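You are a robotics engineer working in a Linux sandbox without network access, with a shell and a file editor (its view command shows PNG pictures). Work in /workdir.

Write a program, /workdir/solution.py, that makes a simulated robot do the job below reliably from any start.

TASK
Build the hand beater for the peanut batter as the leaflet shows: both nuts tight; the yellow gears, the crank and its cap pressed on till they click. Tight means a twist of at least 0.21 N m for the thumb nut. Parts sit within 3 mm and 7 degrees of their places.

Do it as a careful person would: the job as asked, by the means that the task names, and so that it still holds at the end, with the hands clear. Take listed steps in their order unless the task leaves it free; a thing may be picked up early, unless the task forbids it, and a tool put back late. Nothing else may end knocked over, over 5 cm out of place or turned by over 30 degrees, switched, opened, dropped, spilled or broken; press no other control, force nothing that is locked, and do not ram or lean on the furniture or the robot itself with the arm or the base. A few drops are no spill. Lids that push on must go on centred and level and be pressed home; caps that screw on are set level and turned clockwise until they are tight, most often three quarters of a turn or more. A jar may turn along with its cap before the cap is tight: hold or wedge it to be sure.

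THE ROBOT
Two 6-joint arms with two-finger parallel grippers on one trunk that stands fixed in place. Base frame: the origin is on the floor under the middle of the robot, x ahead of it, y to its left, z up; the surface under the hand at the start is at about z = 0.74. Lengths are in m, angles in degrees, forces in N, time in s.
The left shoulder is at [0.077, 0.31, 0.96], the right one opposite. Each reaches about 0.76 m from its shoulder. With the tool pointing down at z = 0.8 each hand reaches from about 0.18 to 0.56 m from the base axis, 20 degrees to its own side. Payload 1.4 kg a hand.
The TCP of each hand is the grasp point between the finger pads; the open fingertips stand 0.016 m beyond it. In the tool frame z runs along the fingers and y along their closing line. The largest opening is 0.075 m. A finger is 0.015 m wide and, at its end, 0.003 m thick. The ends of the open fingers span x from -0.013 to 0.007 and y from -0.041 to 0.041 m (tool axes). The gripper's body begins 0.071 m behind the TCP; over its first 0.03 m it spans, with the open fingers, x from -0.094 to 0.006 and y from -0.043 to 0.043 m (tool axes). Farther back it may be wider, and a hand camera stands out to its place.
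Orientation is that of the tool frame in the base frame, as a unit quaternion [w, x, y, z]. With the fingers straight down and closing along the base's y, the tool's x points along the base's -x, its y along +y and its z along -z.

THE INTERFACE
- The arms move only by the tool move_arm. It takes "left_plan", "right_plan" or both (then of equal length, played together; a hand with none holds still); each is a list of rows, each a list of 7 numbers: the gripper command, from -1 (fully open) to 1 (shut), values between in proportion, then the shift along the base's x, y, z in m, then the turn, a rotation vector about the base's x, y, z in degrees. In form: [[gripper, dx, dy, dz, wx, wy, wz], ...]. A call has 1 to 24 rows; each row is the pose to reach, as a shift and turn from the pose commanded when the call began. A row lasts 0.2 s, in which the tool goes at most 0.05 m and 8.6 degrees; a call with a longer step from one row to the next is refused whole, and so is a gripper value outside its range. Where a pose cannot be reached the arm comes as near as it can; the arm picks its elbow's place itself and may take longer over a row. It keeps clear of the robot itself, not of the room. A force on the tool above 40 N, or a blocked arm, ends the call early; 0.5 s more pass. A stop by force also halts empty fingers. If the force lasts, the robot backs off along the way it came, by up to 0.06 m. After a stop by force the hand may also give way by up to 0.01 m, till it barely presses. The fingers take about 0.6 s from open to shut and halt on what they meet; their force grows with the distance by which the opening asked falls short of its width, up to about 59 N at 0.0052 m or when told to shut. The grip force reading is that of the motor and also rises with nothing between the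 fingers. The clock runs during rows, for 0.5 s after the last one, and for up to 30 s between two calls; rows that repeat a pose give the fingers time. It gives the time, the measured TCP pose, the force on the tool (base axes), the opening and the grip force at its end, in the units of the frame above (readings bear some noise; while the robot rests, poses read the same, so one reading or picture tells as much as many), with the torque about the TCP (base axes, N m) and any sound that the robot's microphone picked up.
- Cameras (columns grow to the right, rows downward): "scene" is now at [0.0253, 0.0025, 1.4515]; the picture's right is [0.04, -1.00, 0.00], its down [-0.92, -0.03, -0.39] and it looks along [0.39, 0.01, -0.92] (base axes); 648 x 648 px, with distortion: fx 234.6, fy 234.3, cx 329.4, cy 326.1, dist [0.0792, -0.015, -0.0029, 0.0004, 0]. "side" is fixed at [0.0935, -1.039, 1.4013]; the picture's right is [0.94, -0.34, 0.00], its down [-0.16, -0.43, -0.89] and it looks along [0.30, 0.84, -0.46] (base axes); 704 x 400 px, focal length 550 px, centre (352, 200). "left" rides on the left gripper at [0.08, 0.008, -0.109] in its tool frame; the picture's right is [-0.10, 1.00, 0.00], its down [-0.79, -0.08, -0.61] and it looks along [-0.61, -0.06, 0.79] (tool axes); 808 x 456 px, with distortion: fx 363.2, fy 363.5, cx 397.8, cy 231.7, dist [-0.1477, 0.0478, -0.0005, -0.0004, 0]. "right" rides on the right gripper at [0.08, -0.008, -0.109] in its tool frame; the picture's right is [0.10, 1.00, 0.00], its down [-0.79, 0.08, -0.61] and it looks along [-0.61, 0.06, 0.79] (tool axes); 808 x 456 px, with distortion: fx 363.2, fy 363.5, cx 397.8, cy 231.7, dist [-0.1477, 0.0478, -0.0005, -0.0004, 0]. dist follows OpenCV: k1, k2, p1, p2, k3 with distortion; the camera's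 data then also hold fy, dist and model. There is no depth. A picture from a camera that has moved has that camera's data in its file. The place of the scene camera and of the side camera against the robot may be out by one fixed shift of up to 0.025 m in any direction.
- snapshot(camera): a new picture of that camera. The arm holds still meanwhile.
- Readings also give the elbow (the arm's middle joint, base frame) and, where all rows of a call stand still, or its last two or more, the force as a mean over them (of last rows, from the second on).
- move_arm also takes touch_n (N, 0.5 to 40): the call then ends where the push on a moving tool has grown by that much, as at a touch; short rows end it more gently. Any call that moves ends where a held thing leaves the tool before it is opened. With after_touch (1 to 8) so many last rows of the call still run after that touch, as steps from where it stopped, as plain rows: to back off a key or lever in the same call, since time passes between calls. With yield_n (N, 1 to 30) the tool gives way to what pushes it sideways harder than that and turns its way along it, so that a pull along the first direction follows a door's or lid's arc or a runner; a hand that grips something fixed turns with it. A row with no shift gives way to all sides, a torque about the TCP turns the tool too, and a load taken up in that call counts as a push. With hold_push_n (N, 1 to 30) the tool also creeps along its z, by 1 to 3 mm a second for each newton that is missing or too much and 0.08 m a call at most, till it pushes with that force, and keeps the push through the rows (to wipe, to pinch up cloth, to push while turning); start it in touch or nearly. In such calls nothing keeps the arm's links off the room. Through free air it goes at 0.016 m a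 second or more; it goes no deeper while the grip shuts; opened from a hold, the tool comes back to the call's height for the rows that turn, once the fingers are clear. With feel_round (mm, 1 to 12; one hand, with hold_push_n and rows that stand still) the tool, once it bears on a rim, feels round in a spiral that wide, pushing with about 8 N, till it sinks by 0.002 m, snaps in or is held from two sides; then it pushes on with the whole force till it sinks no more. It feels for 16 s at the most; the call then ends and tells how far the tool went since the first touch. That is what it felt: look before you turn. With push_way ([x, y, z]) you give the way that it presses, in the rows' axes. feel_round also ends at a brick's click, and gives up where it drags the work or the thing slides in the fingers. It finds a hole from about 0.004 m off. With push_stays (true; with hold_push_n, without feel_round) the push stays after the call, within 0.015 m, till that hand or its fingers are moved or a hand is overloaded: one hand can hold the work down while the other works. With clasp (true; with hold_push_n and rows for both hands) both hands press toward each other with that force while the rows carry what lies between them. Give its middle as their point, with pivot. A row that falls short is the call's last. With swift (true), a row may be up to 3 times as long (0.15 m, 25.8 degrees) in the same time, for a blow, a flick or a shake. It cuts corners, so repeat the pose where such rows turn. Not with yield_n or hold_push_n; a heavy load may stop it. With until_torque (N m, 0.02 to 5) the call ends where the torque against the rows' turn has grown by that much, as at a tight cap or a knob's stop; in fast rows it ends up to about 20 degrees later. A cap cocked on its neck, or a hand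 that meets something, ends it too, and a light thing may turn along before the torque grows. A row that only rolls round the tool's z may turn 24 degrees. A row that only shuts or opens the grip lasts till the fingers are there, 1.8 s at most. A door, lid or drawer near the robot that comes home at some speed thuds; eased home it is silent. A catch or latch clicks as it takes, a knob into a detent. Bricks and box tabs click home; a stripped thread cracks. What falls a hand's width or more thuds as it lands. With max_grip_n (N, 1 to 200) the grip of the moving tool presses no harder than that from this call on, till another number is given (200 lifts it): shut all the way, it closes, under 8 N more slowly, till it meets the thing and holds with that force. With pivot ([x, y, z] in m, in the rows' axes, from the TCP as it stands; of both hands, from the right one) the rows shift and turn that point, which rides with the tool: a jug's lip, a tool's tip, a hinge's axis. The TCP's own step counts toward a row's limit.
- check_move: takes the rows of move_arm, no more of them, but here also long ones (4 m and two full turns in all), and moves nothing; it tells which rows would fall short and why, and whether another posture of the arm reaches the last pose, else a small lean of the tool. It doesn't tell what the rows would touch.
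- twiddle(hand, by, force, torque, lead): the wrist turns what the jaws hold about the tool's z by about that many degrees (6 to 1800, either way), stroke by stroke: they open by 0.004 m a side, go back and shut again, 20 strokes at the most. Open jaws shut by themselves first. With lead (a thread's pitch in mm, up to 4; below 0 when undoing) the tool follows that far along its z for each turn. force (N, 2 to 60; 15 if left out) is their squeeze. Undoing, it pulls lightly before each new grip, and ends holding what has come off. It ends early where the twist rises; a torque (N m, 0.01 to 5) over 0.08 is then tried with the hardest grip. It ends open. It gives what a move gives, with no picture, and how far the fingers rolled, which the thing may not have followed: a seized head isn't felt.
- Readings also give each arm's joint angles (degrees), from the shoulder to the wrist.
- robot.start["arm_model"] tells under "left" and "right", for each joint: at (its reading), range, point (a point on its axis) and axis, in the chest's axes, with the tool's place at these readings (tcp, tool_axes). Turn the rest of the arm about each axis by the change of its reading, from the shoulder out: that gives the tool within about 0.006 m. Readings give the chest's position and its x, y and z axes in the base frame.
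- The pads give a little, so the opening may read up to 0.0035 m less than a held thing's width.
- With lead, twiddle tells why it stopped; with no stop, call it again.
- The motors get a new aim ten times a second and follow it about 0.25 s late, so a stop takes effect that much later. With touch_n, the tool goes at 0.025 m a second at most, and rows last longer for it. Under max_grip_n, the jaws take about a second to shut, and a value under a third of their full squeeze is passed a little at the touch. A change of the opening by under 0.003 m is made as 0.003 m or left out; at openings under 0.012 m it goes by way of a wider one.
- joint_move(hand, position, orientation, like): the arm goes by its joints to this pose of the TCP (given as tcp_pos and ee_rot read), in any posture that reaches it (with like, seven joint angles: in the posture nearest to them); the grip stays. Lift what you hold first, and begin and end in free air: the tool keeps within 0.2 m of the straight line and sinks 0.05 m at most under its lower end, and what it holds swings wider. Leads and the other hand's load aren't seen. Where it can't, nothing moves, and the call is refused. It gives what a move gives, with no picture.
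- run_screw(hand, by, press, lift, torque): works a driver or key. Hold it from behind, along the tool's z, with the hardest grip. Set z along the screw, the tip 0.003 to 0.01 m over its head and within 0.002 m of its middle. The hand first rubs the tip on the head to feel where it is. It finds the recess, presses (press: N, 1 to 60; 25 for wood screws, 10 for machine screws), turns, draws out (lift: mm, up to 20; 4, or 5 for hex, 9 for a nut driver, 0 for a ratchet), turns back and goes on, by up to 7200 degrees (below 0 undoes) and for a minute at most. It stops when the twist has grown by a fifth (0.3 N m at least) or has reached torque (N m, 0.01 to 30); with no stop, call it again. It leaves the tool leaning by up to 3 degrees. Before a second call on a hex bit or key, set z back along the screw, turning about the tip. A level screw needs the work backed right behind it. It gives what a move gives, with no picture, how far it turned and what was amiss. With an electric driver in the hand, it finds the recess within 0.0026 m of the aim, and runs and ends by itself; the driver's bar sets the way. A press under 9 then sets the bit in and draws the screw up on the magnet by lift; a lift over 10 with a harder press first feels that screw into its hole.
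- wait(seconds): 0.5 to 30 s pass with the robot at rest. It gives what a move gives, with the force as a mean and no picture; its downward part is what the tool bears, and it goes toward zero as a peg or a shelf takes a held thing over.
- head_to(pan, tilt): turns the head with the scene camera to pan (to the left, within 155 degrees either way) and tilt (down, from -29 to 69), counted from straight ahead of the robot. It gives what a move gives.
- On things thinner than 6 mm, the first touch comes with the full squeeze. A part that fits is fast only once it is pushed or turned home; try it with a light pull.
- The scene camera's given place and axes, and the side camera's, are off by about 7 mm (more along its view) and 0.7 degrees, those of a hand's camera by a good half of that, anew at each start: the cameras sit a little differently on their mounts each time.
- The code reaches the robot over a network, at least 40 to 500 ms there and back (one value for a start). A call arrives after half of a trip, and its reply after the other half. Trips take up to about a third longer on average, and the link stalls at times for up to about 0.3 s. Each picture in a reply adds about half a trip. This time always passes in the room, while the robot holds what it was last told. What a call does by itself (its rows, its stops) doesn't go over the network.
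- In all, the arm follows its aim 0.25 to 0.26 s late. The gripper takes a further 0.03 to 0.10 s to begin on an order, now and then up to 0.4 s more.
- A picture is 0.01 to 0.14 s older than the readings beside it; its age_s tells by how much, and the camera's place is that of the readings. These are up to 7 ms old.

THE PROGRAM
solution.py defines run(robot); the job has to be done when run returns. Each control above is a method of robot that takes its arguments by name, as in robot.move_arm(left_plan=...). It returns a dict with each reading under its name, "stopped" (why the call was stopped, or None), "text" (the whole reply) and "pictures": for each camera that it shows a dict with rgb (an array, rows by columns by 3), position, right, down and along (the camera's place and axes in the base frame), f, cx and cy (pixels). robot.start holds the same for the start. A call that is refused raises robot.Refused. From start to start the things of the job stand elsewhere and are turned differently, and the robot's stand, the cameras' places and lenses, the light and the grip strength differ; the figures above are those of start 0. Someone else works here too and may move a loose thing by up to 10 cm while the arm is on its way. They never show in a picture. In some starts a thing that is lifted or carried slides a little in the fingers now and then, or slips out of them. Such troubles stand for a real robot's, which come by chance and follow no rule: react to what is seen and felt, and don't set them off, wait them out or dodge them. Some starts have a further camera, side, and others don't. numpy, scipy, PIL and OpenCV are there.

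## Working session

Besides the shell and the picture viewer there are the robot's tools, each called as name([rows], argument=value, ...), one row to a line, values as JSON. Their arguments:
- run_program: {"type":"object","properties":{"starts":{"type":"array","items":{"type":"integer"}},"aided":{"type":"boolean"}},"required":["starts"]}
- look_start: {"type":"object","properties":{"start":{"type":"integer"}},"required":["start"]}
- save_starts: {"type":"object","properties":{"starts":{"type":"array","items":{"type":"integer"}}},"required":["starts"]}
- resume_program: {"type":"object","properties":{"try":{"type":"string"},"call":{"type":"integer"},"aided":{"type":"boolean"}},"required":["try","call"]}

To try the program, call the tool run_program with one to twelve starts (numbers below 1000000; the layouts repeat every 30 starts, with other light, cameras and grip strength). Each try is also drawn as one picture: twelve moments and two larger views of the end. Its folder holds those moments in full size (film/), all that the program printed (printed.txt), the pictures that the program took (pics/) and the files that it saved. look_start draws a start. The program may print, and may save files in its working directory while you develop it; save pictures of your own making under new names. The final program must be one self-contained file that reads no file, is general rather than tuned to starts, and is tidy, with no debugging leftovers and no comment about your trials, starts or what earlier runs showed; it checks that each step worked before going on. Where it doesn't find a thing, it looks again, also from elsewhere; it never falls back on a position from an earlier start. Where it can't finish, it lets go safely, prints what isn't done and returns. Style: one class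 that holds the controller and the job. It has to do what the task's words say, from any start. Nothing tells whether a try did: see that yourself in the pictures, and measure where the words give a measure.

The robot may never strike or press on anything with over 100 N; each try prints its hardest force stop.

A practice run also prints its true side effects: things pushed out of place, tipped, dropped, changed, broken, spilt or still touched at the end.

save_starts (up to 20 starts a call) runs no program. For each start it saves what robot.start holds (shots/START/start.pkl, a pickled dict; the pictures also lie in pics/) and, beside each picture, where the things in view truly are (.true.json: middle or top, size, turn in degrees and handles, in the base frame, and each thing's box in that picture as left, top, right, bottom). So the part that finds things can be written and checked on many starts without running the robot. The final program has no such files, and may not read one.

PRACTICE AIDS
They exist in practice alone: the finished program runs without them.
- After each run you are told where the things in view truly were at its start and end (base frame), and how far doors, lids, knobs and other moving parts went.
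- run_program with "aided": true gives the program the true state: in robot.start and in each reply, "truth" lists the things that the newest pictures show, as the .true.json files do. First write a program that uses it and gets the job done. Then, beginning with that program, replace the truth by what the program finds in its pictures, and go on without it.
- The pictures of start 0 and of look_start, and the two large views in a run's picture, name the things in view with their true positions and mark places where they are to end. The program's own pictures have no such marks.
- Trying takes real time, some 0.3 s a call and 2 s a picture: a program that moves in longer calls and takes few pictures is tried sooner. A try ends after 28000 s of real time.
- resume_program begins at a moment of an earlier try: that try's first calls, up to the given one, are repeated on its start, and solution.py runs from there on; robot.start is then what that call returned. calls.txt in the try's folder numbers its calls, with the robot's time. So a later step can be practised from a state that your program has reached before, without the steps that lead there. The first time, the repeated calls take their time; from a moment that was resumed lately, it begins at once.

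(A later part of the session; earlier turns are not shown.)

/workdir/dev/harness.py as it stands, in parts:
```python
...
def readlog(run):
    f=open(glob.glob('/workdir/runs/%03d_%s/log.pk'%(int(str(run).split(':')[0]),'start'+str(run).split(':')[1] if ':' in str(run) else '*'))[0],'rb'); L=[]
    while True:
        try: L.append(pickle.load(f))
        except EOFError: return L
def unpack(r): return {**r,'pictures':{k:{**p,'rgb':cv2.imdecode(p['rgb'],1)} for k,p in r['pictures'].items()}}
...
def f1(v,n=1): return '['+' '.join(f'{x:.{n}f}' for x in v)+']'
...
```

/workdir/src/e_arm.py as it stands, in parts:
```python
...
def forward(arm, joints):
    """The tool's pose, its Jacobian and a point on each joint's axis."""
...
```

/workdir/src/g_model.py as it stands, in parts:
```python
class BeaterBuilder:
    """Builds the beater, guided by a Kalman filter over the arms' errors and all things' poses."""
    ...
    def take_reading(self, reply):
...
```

```bash
cd /workdir; python3 - <<'E'
import sys; sys.path.insert(0,'/workdir/dev')
from harness import *
ims=[]
for s in(1,9,12,23):
    L=readlog(f'17:{s}')
    if s==23:
        B=BeaterBuilder(Rec(start=unpack(L[0][2]))); h=B.right
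        for n in(2,90,95,99,103,108):
            r=L[n][2]
            if 'right_tcp_pos' not in r: continue
            q=np.radians(r['right_joint angles'])[JOINTS]; B.take_reading(r); print(n,f1(q/DEG),f1(h.joints/DEG),f1(gap(forward(h.arm,q)[0],h.local)/U))
    ims+=[cv2.resize(unpack(L[3][2])['pictures']['scene']['rgb'][100:442,100:548],(336,256),interpolation=cv2.INTER_AREA)]+[cv2.resize(unpack(L[n][2])['pictures'][c]['rgb'][::-1,::-1],(454,256),interpolation=cv2.INTER_AREA) for n,c in((4,'left'),(5,'right'))]
cv2.imwrite('v/m.png',np.vstack([np.hstack(ims[i:i+3]) for i in range(0,12,3)])[:,:,::-1])
E
for k in bowl sleeve deck whisk yellow blue bridge nut crank cap; do echo -n "$k: "; for s in 1 2 6 9 17 26; do grep -B2 "free $k" runs/017_start$s/out.txt | grep -E 'fit|--' | grep -o -E "${k:0:3}[0-9]+|fit" | tr '\n' ' ' | sed "s/fit /|/g; s/${k:0:3}//g"; echo -n '; '; done; echo; done
```

```text
2 [15.3 6.1 99.9 56.5 85.7 -14.0] [15.3 6.1 99.9 56.6 85.7 -14.1] [0.1 -0.0 -0.0 0.0 -0.1 -0.1]
95 [8.4 60.1 61.0 35.2 73.0 -33.2] [8.3 60.1 60.9 35.3 73.0 -33.1] [0.1 0.4 0.2 -0.0 -0.1 0.1]
99 [41.7 67.4 17.1 69.4 97.7 12.3] [41.7 67.0 17.9 68.9 97.8 12.3] [-0.3 0.2 0.2 0.1 0.1 0.0]
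103 [41.7 64.4 24.6 63.8 97.9 12.3] [41.7 64.6 24.2 64.1 97.8 12.2] [-0.1 0.1 -0.2 0.0 -0.0 -0.1]
108 [41.7 63.1 30.5 59.8 97.8 12.6] [41.7 63.1 30.5 59.8 97.9 12.6] [-0.0 -0.0 -0.1 0.1 0.1 0.0]
bowl: |76 |63 ; |74 |69 ; |74 |63 ; |76 |65 ; |73 |61 ; |71 |58 ; 
sleeve: |49 |56 |54 42 |45 ; |58 |58 |66 46 |42 ; |51 |50 |53 46 |47 ; |49 |61 |48 45 |57 ; |47 |55 |34 |52 50 ; |51 |54 |51 51 |58 56 ; 
deck: |72 |66 ; |66 |72 ; |71 |68 ; |73 |64 ; |74 |62 ; |73 |71 ; 
whisk: |59 |67 |58 62 |55 61 ; |60 |69 |59 56 |64 72 ; |56 |70 |61 58 |61 73 ; |58 |65 |59 59 |61 62 ; |58 |71 |20 54 |31 73 ; |53 |67 |58 57 |65 64 ; 
yellow: |54 |50 |42 52 |50 54 ; |61 |53 |49 60 |51 50 ; |56 |50 |49 58 |54 53 ; |50 |48 ; |55 |48 |53 60 |49 51 ; |53 |39 |53 55 |50 46 ; 
blue: |55 |51 ; |57 |52 ; |54 |56 ; ; |53 |49 ; |53 |44 ; 
bridge: |65 |69 ; |69 |69 ; |70 |65 ; ; |77 |64 ; |10 |4 ; 
nut: |62 |65 |59 53 |65 ; |65 |64 |66 64 |70 ; |59 |63 |61 42 |65 ; ; ; |55 |51 |71 66 |71 ; 
crank: |58 |65 ; |62 |68 ; |63 |64 ; ; ; |63 |49 ; 
cap: |79 |80 ; |77 |82 ; |79 |65 ; ; ; |79 |70 ; 
```

View /workdir/v/m.png

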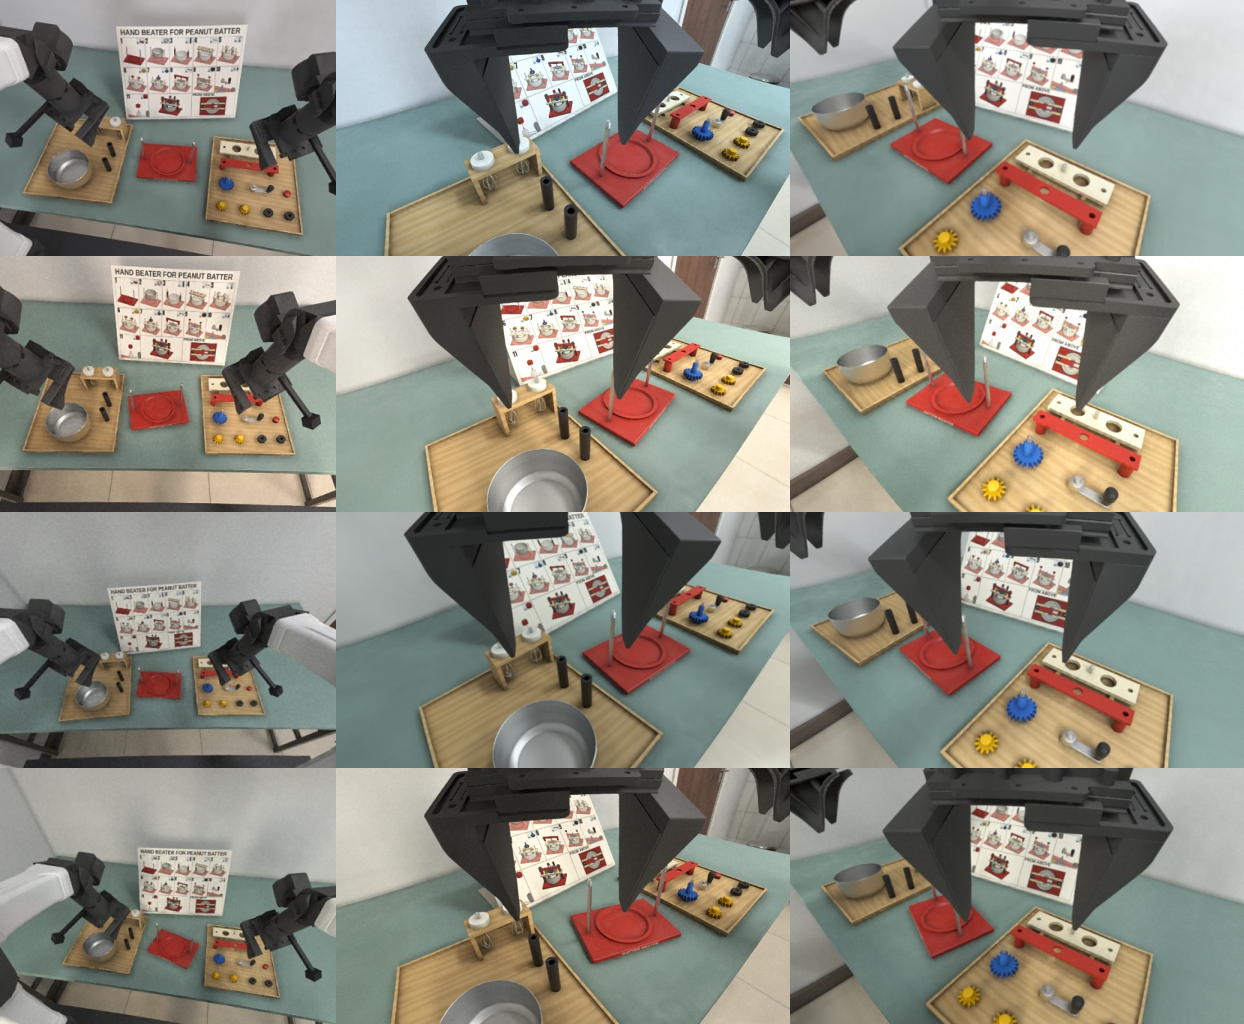

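```bash
cd /workdir && wc -l src/*.py dev/*.py && cat src/a_math.py src/b_solids.py src/c_vision.py
```

```text
   98 src/a_math.py
  111 src/b_solids.py
  132 src/c_vision.py
   59 src/d_shapes.py
   76 src/e_arm.py
   33 src/f_parts.py
  151 src/g_model.py
  101 src/i_motion.py
  200 src/j_job.py
   45 dev/ba.py
   31 dev/base.py
   13 dev/col.py
   12 dev/drift.py
   10 dev/drift2.py
   10 dev/eng.py
   13 dev/err.py
   20 dev/err2.py
   25 dev/exp.py
   23 dev/exp1.py
   62 dev/fing.py
   82 dev/harness.py
   16 dev/jump.py
   41 dev/kin.py
   23 dev/lib.py
    3 dev/mo.py
   19 dev/mont.py
   13 dev/reach.py
   30 dev/replay.py
   52 dev/scn.py
   33 dev/shapes.py
   19 dev/steps.py
    2 dev/sub.py
   16 dev/t1.py
   13 dev/t2.py
   12 dev/t3.py
   12 dev/t4.py
   18 dev/t5.py
   12 dev/t6.py
   14 dev/t7.py
   10 dev/t8.py
    5 dev/tr.py
 1670 total
from functools import cache
from itertools import product
from types import SimpleNamespace as Rec

import cv2
import numpy as np
from scipy.linalg import block_diag
from scipy.spatial import ConvexHull
from scipy.spatial.distance import cdist
from scipy.spatial.transform import Rotation

MM, DEG = 1e-3, np.pi / 180
UP = np.array([0.0, 0.0, 1.0])
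RED, YELLOW, BLUE, BLACK, GRIPPER, WHITE, WOOD, TEAL, METAL, VAGUE, ANY = range(11)
norm = np.linalg.norm
inv = np.linalg.inv


# ---------------------------------------------------------------- poses (4 x 4 matrices)

def rot(vector):
    return cv2.Rodrigues(np.array(vector, float))[0]


def rotvec(matrix):
    return Rotation.from_matrix(matrix[:3, :3]).as_rotvec()


def pose(place=(0, 0, 0), turn=None):
    matrix = np.eye(4)
    matrix[:3, 3] = place
    if turn is not None:
        matrix[:3, :3] = turn
    return matrix


def level(place, yaw=0.0):
    return pose(place, rot(UP * yaw))


def yaw_of(matrix):
    return np.arctan2(matrix[1, 0] - matrix[0, 1], matrix[0, 0] + matrix[1, 1])


def tilt_of(matrix):
    return np.arccos(np.clip(matrix[2, 2], -1, 1))


def wrap(angle, period=2 * np.pi):
    return (angle + period / 2) % period - period / 2


def apply(matrix, points):
    return np.asarray(points) @ matrix[:3, :3].T + matrix[:3, 3]


def shifted(matrix, shift):
    return pose(matrix[:3, 3] + shift, matrix[:3, :3])


def nudged(matrix, step):
    """The pose shifted by step[:3] and turned about its own origin by step[3:]."""
    return pose(matrix[:3, 3] + step[:3], rot(step[3:]) @ matrix[:3, :3])


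def gap(goal, matrix):
    """The step that nudges a pose to the goal."""
    return np.r_[goal[:3, 3] - matrix[:3, 3], rotvec(goal[:3, :3] @ matrix[:3, :3].T)]


def between(poses, shift, turn):
    """The way from the first pose through the others, in steps no longer than these."""
    path = []
    for last, goal in zip(poses, poses[1:]):
        step = gap(goal, last)
        count = int(max(norm(step[:3]) / shift, norm(step[3:]) / turn)) + 1
        path += [nudged(last, step * (k + 1) / count) for k in range(count)]
    return path


def tool_pose(place, heading, lean, roll=0.0):
    """Fingers down, then leant so that they point forward along the heading."""
    return pose(place, rot(UP * heading) @ rot([roll, 0, 0]) @ rot([0, np.pi - lean, 0]))


def heading_of(tool):
    return np.arctan2(-tool[0, 1], tool[1, 1])


def lever(arm):
    """Carries a twist over to a point that lies this far from where it was given."""
    carry = np.eye(6)
    carry[:3, 3:] = np.cross(np.eye(3), arm).T
    return carry


def spread(millimetres, degrees):
    return np.r_[np.broadcast_to(millimetres, 3) * MM, np.broadcast_to(degrees, 3) * DEG]


# ---------------------------------------------------------------- convex solids (drawn in mm)

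def lathe(profile, x=0.0, y=0.0, sides=32):
    angle = np.arange(sides) * 2 * np.pi / sides
    return np.vstack([np.c_[x + r * np.cos(angle), y + r * np.sin(angle), np.full(sides, z)]
                      for r, z in profile])


def rod(radius, low, high, x=0.0, y=0.0, sides=32):
    return lathe([(radius, low), (radius, high)], x, y, sides)


def prism(corners, low, high):
    return np.array([(x, y, z) for z in (low, high) for x, y in corners], float)


def box(x0, x1, y0, y1, low, high):
    return prism([(x0, y0), (x1, y0), (x1, y1), (x0, y1)], low, high)


def slab(half_x, half_y, high, radius):
    """A box on the origin with all its edges rounded."""
    ball = lathe([(radius * np.cos(a), radius * np.sin(a)) for a in np.radians([0, 30, 60, 89])], sides=12)
    corner = ball[np.all(ball[:, :2] > -1e-6, 1)] + np.array([half_x, half_y, high / 2]) - radius
    return np.vstack([corner * sign for sign in box(-1, 1, -1, 1, -1, 1)]) + UP * high / 2


def around(points, count):
    return [points @ rot(UP * 2 * np.pi * k / count).T for k in range(count)]


def teeth(count, flank, low, high):
    return around(prism([(r, side * w) for r, w in flank for side in (-1, 1)], low, high), count)


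def solid(paint, points, *holes):
    """The hull of the points less the holes, with its planes and points strewn along its edges."""
    points = np.asarray(points, float) * MM
    hull = ConvexHull(points)
    face = np.repeat(np.arange(len(hull.simplices)), 3)
    other = hull.neighbors.ravel()
    ends = np.stack([np.roll(hull.simplices, k, axis=1).ravel() for k in (1, 2)], 1)
    bend = np.sum(hull.equations[face, :3] * hull.equations[other, :3], 1)
    real = np.flatnonzero((face < other) & (bend < 0.99999))
    centre = (points.min(0) + points.max(0)) / 2
    radius = norm(points - centre, axis=1).max()
    span = points[ends[:, 1]] - points[ends[:, 0]]
    counts = np.ceil(norm(span[real], axis=1) / np.clip(radius / 30, MM, 4 * MM)).astype(int)
    edge, count = np.repeat(real, counts), np.repeat(counts, counts)
    share = (np.arange(len(edge)) - np.repeat(np.cumsum(counts) - counts, counts) + 0.5) / count
    distinct = np.unique(np.round(hull.equations, 5) + 0.0, axis=0, return_index=True)[1]
    return Rec(paint=paint, corners=points, centre=centre, radius=radius, planes=hull.equations[distinct],
               ends=ends[edge], share=share,  # DEV
               spots=points[ends[edge, 0]] + share[:, None] * span[edge], runs=span[edge] / count[:, None],
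               sides=np.stack([hull.equations[face[edge]], hull.equations[other[edge]]]),
               crease=bend[edge] < 0.55, lot=np.arange(len(edge)) * 0.618034 % 1,
               holes=[solid(paint, hole) for hole in holes])


def passage(piece, eye, rays):
    """Where rays enter and leave a hull, and through which of its planes."""
    rate = rays @ piece.planes[:, :3].T
    rate[rate == 0] = 1e-12
    reach = -(piece.planes[:, :3] @ eye + piece.planes[:, 3]) / rate
    into, out = np.where(rate < 0, reach, -np.inf), np.where(rate > 0, reach, np.inf)
    first, last, rows = into.argmax(1), out.argmin(1), np.arange(len(rays))
    return into[rows, first], out[rows, last], first, last


def cast(placed, eye, rays):
    """What unit rays from the eye meet first among (solids, pose) pairs."""
    hit = Rec(depth=np.full(len(rays), 9.0), owner=np.full(len(rays), -1),
              paint=np.full(len(rays), ANY), normal=np.zeros((len(rays), 3)))
    for number, (pieces, matrix) in enumerate(placed):
        origin, ways = apply(inv(matrix), eye), rays @ matrix[:3, :3]
        for piece in pieces:
            toward = piece.centre - origin
            clear = toward @ toward - piece.radius ** 2
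            near = np.flatnonzero(ways @ toward > (np.sqrt(clear) if clear > 0 else -9))
            if not len(near):
                continue
            enter, leave, plane, _ = passage(piece, origin, ways[near])
            met = (enter < leave) & (enter > 0) & (enter < hit.depth[near])
            near, enter, leave, normal = near[met], enter[met], leave[met], piece.planes[plane[met], :3]
            for hole in piece.holes if len(near) else ():
                begin, end, _, plane = passage(hole, origin, ways[near])
                inside = (begin < enter + 1e-6) & (end > enter)
                enter[inside], normal[inside] = end[inside], -hole.planes[plane[inside], :3]
            met = (enter < leave - 1e-6) & (enter < hit.depth[near])
            near = near[met]
            hit.depth[near], hit.owner[near], hit.paint[near] = enter[met], number, piece.paint
            hit.normal[near] = normal[met] @ matrix[:3, :3].T
    return hit


def clearance(ones, others, most=0.03):
    """About the least distance between two lists of (solids, pose) pairs."""
    ones, others = ([(piece, matrix) for pieces, matrix in placed for piece in pieces]
                    for placed in (ones, others))
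    a, b = (np.array([[*apply(matrix, piece.centre), piece.radius] for piece, matrix in placed])
            for placed in (ones, others))
    apart = norm(a[:, None, :3] - b[:, :3], axis=2) - a[:, None, 3] - b[:, 3]
    for i, j in sorted(np.argwhere(apart < most).tolist(), key=lambda pair: apart[tuple(pair)]):
        for (piece, matrix), (other, there) in ((ones[i], others[j]), (others[j], ones[i])):
            if apart[i, j] < most:
                points = apply(inv(there) @ matrix, piece.spots)
                points = points[norm(points - other.centre, axis=1) < other.radius + most]
                most = (points @ other.planes[:, :3].T + other.planes[:, 3]).max(1).min(initial=most)
    return most


# ---------------------------------------------------------------- pictures

def project(view, camera, points):
    local = (points - camera[:3, 3]) @ camera[:3, :3]
    x, y = (local[..., k] / np.maximum(local[..., 2], 1e-3) for k in (0, 1))
    k1, k2, p1, p2, k3 = view.dist
    r2 = np.minimum(x * x + y * y, 3.0)
    gain = 1 + r2 * (k1 + r2 * (k2 + r2 * k3))
    bent = np.stack([x * gain + 2 * p1 * x * y + p2 * (r2 + 2 * x * x),
                     y * gain + 2 * p2 * x * y + p1 * (r2 + 2 * y * y)], -1)
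    return np.where(local[..., 2:] > 0.02, bent * view.lens.diagonal()[:2] + view.lens[:2, 2], -1e3)


def rays_through(view, camera, pixels):
    flat = cv2.undistortPointsIter(np.array(pixels, float).reshape(-1, 1, 2), view.lens, view.dist,
                                   None, None, (cv2.TERM_CRITERIA_COUNT, 20, 0))[:, 0]
    rays = np.c_[flat, np.ones(len(flat))] @ camera[:3, :3].T
    return rays / norm(rays, axis=1, keepdims=True)


def inside(view, pixels, margin):
    return np.all((pixels > margin) & (pixels < np.array(view.rgb.shape[1::-1]) - 1 - margin), -1)


def sample(image, pixels):
    return cv2.remap(image, pixels.astype(np.float32), None, cv2.INTER_LINEAR,
                     borderMode=cv2.BORDER_REPLICATE)


def ramp(value, zero, one):
    return np.clip((value - zero) / (one - zero), 0, 1)


def likeness(rgb):
    """For each paint, from 0 to 1, how well each colour suits it."""
    r, g, b = (rgb[..., k].astype(np.float32) + 6 for k in range(3))
    top = np.maximum(np.maximum(r, g), b)
    vivid = 1 - np.minimum(np.minimum(r, g), b) / top
    warm = ramp(g / r, 0.56, 0.66) * ramp(g / r, 1.02, 0.94)
    suits = {RED: ramp(g / r, 0.68, 0.54) * ramp(b / g, 0.5, 0.68),
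             YELLOW: warm * ramp(b / g, 0.58, 0.44),
             BLUE: ramp(r / b, 0.72, 0.55) * ramp(g / b, 0.92, 0.8),
             BLACK: ramp(top, 135, 100) * ramp(vivid, 0.5, 0.3),
             WHITE: ramp(top, 90, 130) * ramp(vivid, 0.36, 0.24),
             WOOD: warm * ramp(b / g, 0.36, 0.5) * ramp(b / g, 0.95, 0.85) * ramp(top, 45, 75),
             TEAL: ramp(g / r, 1.02, 1.1) * ramp(g / b, 0.8, 0.9)}
    suits[GRIPPER] = suits[BLACK]
    return np.stack([suits.get(paint, np.ones_like(r)) for paint in range(ANY + 1)])


def make_view(picture):
    rgb = np.asarray(picture["rgb"])
    lens = np.array([[picture["f"], 0, picture["cx"]],
                     [0, picture.get("fy", picture["f"]), picture["cy"]], [0, 0, 1]])
    lens[:2, 2] -= 0.5
    u, _, vt = np.linalg.svd(np.array([picture["right"], picture["down"], picture["along"]]).T)
    smooth = cv2.GaussianBlur(rgb.astype(np.float32), (0, 0), 0.6)
    return Rec(rgb=rgb, smooth=smooth, lens=lens, dist=np.array(picture.get("dist", np.zeros(5)), float),
               told=pose(picture["position"], u @ vt), suits=likeness(smooth))


def outline(view, camera, placed, wanted, spacing=3.0):
    """Points on those edges of the wanted things that should show in the view."""
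    eye, found = camera[:3, 3], []
    tags = []  # DEV
    for number in wanted:
        pieces, matrix = placed[number]
        origin = np.r_[apply(inv(matrix), eye), 1]
        for piece in pieces:
            if piece.paint == VAGUE:
                continue
            for part in [piece] + piece.holes:
                a, b = part.sides @ origin > 0
                shows = (a != b) | (a & part.crease) if part is piece else part.crease
                found.append(np.c_[apply(matrix, part.spots[shows]), part.runs[shows] @ matrix[:3, :3].T,
                                   part.lot[shows], np.full(shows.sum(), number)])
                tags.append(getattr(part, "base", 0) + np.flatnonzero(shows))  # DEV
    found = np.vstack(found)
    pixel = project(view, camera, found[:, :3])
    along = project(view, camera, found[:, :3] + found[:, 3:6]) - pixel
    length = norm(along, axis=1)
    keep = inside(view, pixel, 4) & (found[:, 6] * spacing < length)
    point, owner, pixel, along = found[keep, :3], found[keep, 7].astype(int), pixel[keep], along[keep]
    across = along[:, ::-1] * [1, -1] / length[keep, None]
    slope = np.stack([np.sum((project(view, camera, point + 1e-5 * axis) - pixel) * across, 1) / 1e-5
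                      for axis in np.eye(3)], 1)
    aside = 1.5 * slope / np.sum(slope ** 2, 1, keepdims=True)
    rays = np.vstack([point - aside, point + aside, point]) - eye
    distance = norm(rays, axis=1)
    hit = cast(placed, eye, rays / distance[:, None])
    before, paint = (distance - hit.depth).reshape(3, -1), hit.paint.reshape(3, -1)[:2]
    normal, foreign = hit.normal.reshape(3, -1, 3), hit.owner.reshape(3, -1) != owner
    marked = (paint[0] != paint[1]) | (np.sum(normal[0] * normal[1], 1) < 0.7)
    marked &= ~np.all((paint == GRIPPER) | (paint == VAGUE), 0)
    shows = marked & (before[2] < 0.4 * MM) & ~np.any(foreign & (before > 6 * MM), 0)
    return Rec(point=point[shows], owner=owner[shows], pixel=pixel[shows], across=across[shows],
               tag=np.concatenate(tags)[keep][shows],  # DEV
               slope=slope[shows], paint=paint[:, shows])


def find_edges(view, line, reach, count=4):
    """Adds to an outline the best picture edges across each point: their offsets and merits."""
    steps = np.arange(-reach - 3.0, reach + 4.0)
    along = line.across[:, None, ::-1] * [1, -1]
    pixels = line.pixel[:, None] + steps[:, None] * line.across[:, None]
    one, middle, two = (sample(view.smooth, pixels + side * along) for side in (-1, 0, 1))
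    colour = (one + middle + two) / 3
    tones = np.array([[0.33, 0.34, 0.33], [0.6, -0.6, 0], [0.3, 0.3, -0.6]], np.float32).T
    change = norm((colour[:, 3:-1] - colour[:, 1:-3]) @ tones, axis=2)
    askew = norm((two - one)[:, 3:-3] @ tones, axis=2)
    lower, peak, upper = change[:, :-2], change[:, 1:-1], change[:, 2:]
    suits, rows = likeness(colour), np.arange(len(colour))
    merit = peak ** 2 / (peak ** 2 + 3 * askew ** 2 + 30) * peak / (peak + 15) * (peak > lower) * (peak >= upper)
    for paint, own, far in ((line.paint[0], np.s_[:, 1:-5], np.s_[:, 5:-1]),
                            (line.paint[1], np.s_[:, 5:-1], np.s_[:, 1:-5])):
        suit = suits[paint, rows]
        ends = ((line.paint[0] != line.paint[1]) & (paint <= GRIPPER))[:, None]
        merit = merit * (0.25 + 0.75 * suit[own]) * (1 - 0.6 * ends * suit[far])
    best = rows[:, None], np.argsort(-merit, 1)[:, :count]
    fine = (upper - lower)[best] / np.maximum(2 * (2 * peak - lower - upper)[best], 1e-6)
    line.offset, line.merit = steps[3:-3][best[1]] + np.clip(fine, -0.5, 0.5), merit[best]
    return line


def match(line, moved, blur):
    """The offset that each outline point asks for, once moved so far, and the trust in it."""
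    odds = line.merit * np.exp(-0.5 * ((line.offset - moved[:, None]) / np.reshape(blur, (-1, 1))) ** 2)
    total = odds.sum(1) * ((line.paint[0] != line.paint[1]) | (blur < 1.1))
    sharp = odds ** 2 + 1e-30
    return np.sum(sharp * line.offset, 1) / sharp.sum(1), total / (total + 0.15)
```

```bash
cd /workdir && cat src/d_shapes.py src/e_arm.py src/f_parts.py
```

```text
# ---------------------------------------------------------------- the shapes of the kit

def kit_shapes():
    """Each kind of thing as solids, with the origin in the middle of its foot."""
    def pin(radius, low, high, x=0.0, tip=1.2):
        return METAL, lathe([(radius, low), (radius, high - tip), (radius - 1.1, high)], x)

    posts = (-80, 80)
    tray = [(WOOD, box(-138, 138, -158, 158, 0, 18), box(-133.3, 133.3, -153.5, 153.5, 8, 18))]
    shapes = {
        "tray": tray,
        "rack": [(WOOD, box(5.6, 124.7, 87.3, 137, 68.6, 76))]
        + [(WOOD, box(x, x + 7.7, 87.3, 137, 8, 68.6)) for x in (5.6, 117)],
        "stand": [(RED, slab(99.8, 69.8, 12.2, 3.7)),
                  (RED, rod(60.3, 12.2, 17.5, sides=64), lathe([(49, 12.2), (54, 17.5)], sides=64))]
        + [pin(4, 12.2, 137, x, 2.5) for x in posts],
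        "bowl": [(METAL, lathe([(44.7, 0), (56.4, 11.9), (60.7, 32.8), (61.8, 60)], sides=64),
                  lathe([(43.7, 1.5), (55.4, 12.4), (59.7, 32.8), (60.8, 60)], sides=64))],
        "sleeve": [(BLACK, rod(8.9, 0, 66), rod(4.5, 0, 66))],
        "deck": [(WHITE, box(-94, 94, -26, 26, 0, 7.8), *[rod(4.5, 0, 7.8, x) for x in posts],
                  rod(15.7, 0, 7.8, -37.5), rod(15.7, 0, 7.8, 37.5)), pin(4, 7.8, 26)],
        "whisk": [(WHITE, rod(18.6, 64.3, 74)), (WHITE, lathe([(11, 53), (15, 56.5), (15, 64.3)])),
                  pin(3.9, 74, 86),
                  (VAGUE, lathe([(7, 0), (14, 14), (11, 28), (3, 44)], sides=12)), (VAGUE, rod(3, 44, 64))],
        "yellow gear": [(YELLOW, part) for part in [rod(11.5, 0, 10), rod(7.9, 10, 20)]
                        + teeth(24, [(11, 1.75), (14.3, 1.65), (17.1, 0.65)], 0, 10)[1::2]],
        "blue gear": [(BLUE, part) for part in [rod(12.5, 0, 10.5), rod(19.2, 10.5, 20.4),
                                                lathe([(6.9, 20.4), (6.9, 48), (5.9, 49)])]
                      + teeth(18, [(18.7, 1.85), (22, 1.65), (24.5, 0.7)], 10.5, 20.4)] + [pin(3.9, 49, 61)],
        "bridge": [(RED, box(-91.7, 91.7, -14, 14, 32.6, 38), rod(7.7, 32.6, 38),
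                    *[rod(4.6, 32.6, 38, x) for x in posts])]
        + [(RED, rod(10.5, 0, 32.6, x), rod(4.6, 0, 32.6, x)) for x in posts],
        "nut": [(BLACK, np.vstack(teeth(16, [(13.6, 1.3)], 4, 14)[1::2]), rod(3.9, 4, 14)),
                (METAL, rod(8, 0, 4))],
        "crank": [(METAL, rod(10.3, 0, 17.7)), (METAL, rod(4.3, 17.7, 25.3)),
                  (METAL, prism([(5, -5.8), (5, 5.8), (52.5, 5.8), (52.5, -5.8), (55.5, 2.8), (55.5, -2.8)],
                                0, 5.5)),
                  (BLACK, lathe([(6, 5.5), (8.7, 23), (8.7, 33.7), (5.2, 38)], 48))],
        "cap": [(RED, lathe([(10.3, 0), (10.3, 11.4), (8.3, 12.8), (1, 14)]))]}
    return {kind: [solid(*part) for part in parts] for kind, parts in shapes.items()}


def gripper_shapes(side):
    """The two fingers and the body of a gripper, in the tool's axes. The left one is side 1."""
    def section(z, back, inner, outer):
        return [(x, y, z) for x in (back, 4.2) for y in (inner, outer)]

    knee = section(-8.7, -25.5, 0.1, 7)
    tip = np.array(section(14.8, -7, 0, 3.1) + knee)
    root = np.array(knee + [(-50, 3, -35), (4.2, 24.2, -50.2)] + section(-63.2, -80.3, 5, 24.2))
    shapes = [[(GRIPPER, tip), (GRIPPER, root), (VAGUE, box(-94, -45, -42, 24, -72, -55))],
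              [(GRIPPER, tip * [1, -1, 1]), (GRIPPER, root * [1, -1, 1]),
               (GRIPPER, box(-45, 4.2, -24.2, 35, -70.3, -63.2)), (VAGUE, box(-45, 4, 4, 36, -80, -70)),
               (VAGUE, box(-94, -60, -24, -4, -66, -55))],
              [(VAGUE, box(-94, 6, -43, 43, -100, -77)), (VAGUE, rod(30, -200, -100, -44, sides=12)),
               (VAGUE, box(0, 95, -20, 20, -135, -112))]]
    return [[solid(paint, points * [1, -side, 1]) for paint, points in parts] for parts in shapes]


# ---------------------------------------------------------------- an arm's kinematics

JOINTS = [0, 1, 3, 4, 5, 6]
STIFFNESS = np.array([77.0, 77, 72, 10, 9, 9])
DOWN = -np.eye(6)[2]
MOUNTS = {"left": pose([0.0801, 0.0079, -0.109], rot(np.radians([-28.41, -31.39, 91.77]))),
          "right": pose([0.0801, -0.0079, -0.1085], rot(np.radians([-30.55, -27.74, 81.1])))}


def arm_model(start, name):
    model, chest = start["arm_model"][name], np.array(start["chest position"])
    axes = np.array(model["axis"])[JOINTS]
    u, _, vt = np.linalg.svd(np.array(model["tool_axes"]).T)
    return Rec(at=np.radians(model["at"])[JOINTS], limits=np.radians(model["range"])[JOINTS].T,
               points=np.array(model["point"])[JOINTS] + chest, axes=axes / norm(axes, axis=1)[:, None],
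               tool=pose(model["tcp"] + chest, u @ vt))


def bearing(hand, place):
    """The heading from a hand's shoulder to a place."""
    return np.arctan2(*(place[:2, 3] - hand.arm.points[0, :2])[::-1])


def forward(arm, joints):
    """The tool's pose, its Jacobian and a point on each joint's axis."""
    link, axes, points = np.eye(4), [], []
    for axis, point, angle in zip(arm.axes, arm.points, joints - arm.at):
        axes.append(link[:3, :3] @ axis)
        points.append(apply(link, point))
        turn = rot(axis * angle)
        link = link @ pose(point - turn @ point, turn)
    tool, axes, points = link @ arm.tool, np.array(axes), np.array(points)
    return tool, np.c_[np.cross(axes, tool[:3, 3] - points), axes].T, points


def inverse(arm, goal):
    """The joint angles for a pose, and how far they stay from their limits (-1 if out of reach)."""
    joints = np.radians([0, 30, 80, 40, 90, 0])
    weight = np.array([1, 1, 1, 0.2, 0.2, 0.2])
    for _ in range(30):
        tool, jacobian, _ = forward(arm, joints)
        miss, jacobian = gap(goal, tool) * weight, jacobian * weight[:, None]
        if norm(miss) < 1e-4:
            spare = np.minimum(joints - arm.limits[0], arm.limits[1] - joints)
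            return joints, min(spare.min(), spare[2] / 3)
        step = np.linalg.solve(jacobian.T @ jacobian + 1e-5 * np.eye(6), jacobian.T @ miss)
        joints = np.clip(joints + step * min(1, 0.5 / np.abs(step).max()), *arm.limits)
    return joints, -1.0


ARM_DOUBT = np.r_[np.array([0.7, 0.7, 0.8, 3.5, 1.8, 1.8]) * DEG, np.array([0.05, 0.07, 0.25, 0.4]) * DEG,
                  [1 * MM] * 3, [0.4 * DEG] * 3, 14 * MM, 4 * MM, 4 * MM, [0.6 * DEG] * 3]
ARM_ERRORS = np.r_[np.zeros(6), np.array([0.08, 0.13, 0.6, 1.2]) * DEG, np.zeros(12)]
BACKLASH = 0.12 * DEG
PLAY = np.r_[0.07 * DEG, [0.5 * MM] * 3, [0.13 * DEG] * 3]


def error_basis(arm, joints):
    """How the true tool strays from the read one with each joint's offset and sag, with the seats
    of the tool and the shoulder, and with the play in the first joint and in all the rest."""
    tool, jacobian, points = forward(arm, joints)
    weights = [((points[1] + points[2]) / 2, 11.8), ((points[2] + points[3]) / 2, 9.8), (points[4], 4.4),
               (points[5], 3.9), (apply(tool, [-0.044, 0, -0.09]), 6.9)]
    load = [sum(jacobian[3:, k] @ np.cross(centre - points[k], -UP * weight)
                for centre, weight in weights[k - 1:]) for k in range(1, 5)]
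    return np.c_[jacobian, jacobian[:, 1:5] * load, block_diag(tool[:3, :3], tool[:3, :3]),
                 lever(tool[:3, 3] - points[0]), jacobian[:, 0], np.eye(6)]


def skeleton(arm, tool):
    """Points along an arm, from the shoulder to the fingers and on to the camera."""
    knots = np.vstack([forward(arm, inverse(arm, tool)[0])[2][1:],
                       apply(tool, [[-0.044, 0, -0.08], [-0.01, 0, -0.02], [0.06, 0, -0.12]])])
    return np.vstack(np.linspace(knots[:-1], knots[1:], 8))


# ---------------------------------------------------------------- the parts and their places

def part(hold, width, seats, entry, period=0, flats=0, lift=15, clicks=False):
    """hold: where the pads go, ahead, inward and up from the foot. seats: along the stand and up.
    entry: how far above its seat it meets its mate. period, flats: its symmetry and that of its grip."""
    return Rec(hold=np.array(hold) * MM, width=width * MM, entry=entry * MM, lift=lift * MM, clicks=clicks,
               seats=[pose((x * MM, 0, z * MM)) for x, z in seats], period=period * DEG, flats=flats * DEG)


PARTS = {"bowl": part((0, 59, 50), 4, [(0, 12.2)], 6, lift=20),
         "sleeve": part((0, 0, 57), 18, [(80, 12.2), (-80, 12.2)], 125),
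         "deck": part((0, 0, 18), 8, [(0, 78)], 59, period=180),
         "whisk": part((0, 0, 83), 8, [(37.5, 22), (-37.5, 22)], 10, lift=72),
         "yellow gear": part((0, 0, 19), 16, [(-37.5, 96), (37.5, 96)], 12, period=30, clicks=True),
         "blue gear": part((0, 0, 38), 14, [(0, 86)], 18, period=20),
         "bridge": part((-10, 0, 29), 28, [(0, 86)], 51, period=180, flats=180),
         "nut": part((0, 0, 10.5), 26, [(-80, 124), (80, 124)], 13, flats=45),
         "crank": part((0, 0, 15), 20.6, [(0, 135)], 12, period=360, clicks=True),
         "cap": part((0, 0, 9.5), 20.6, [(0, 152.7)], 7.6, clicks=True)}
TABLE = 0.74
PAD = np.array([-2, 0, 9]) * MM


def grip_pose(kind, place, side, heading, lean):
    point = place[:3, 3] + rot(UP * heading) @ (PARTS[kind].hold * [1, -side, 1])
    return tool_pose(point, heading, lean) @ pose(-PAD)


def snapped(angle, phase, period):
    """The angle nearest to this one among phase plus any number of periods."""
    return angle + wrap(phase - angle, period) if period else angle
```

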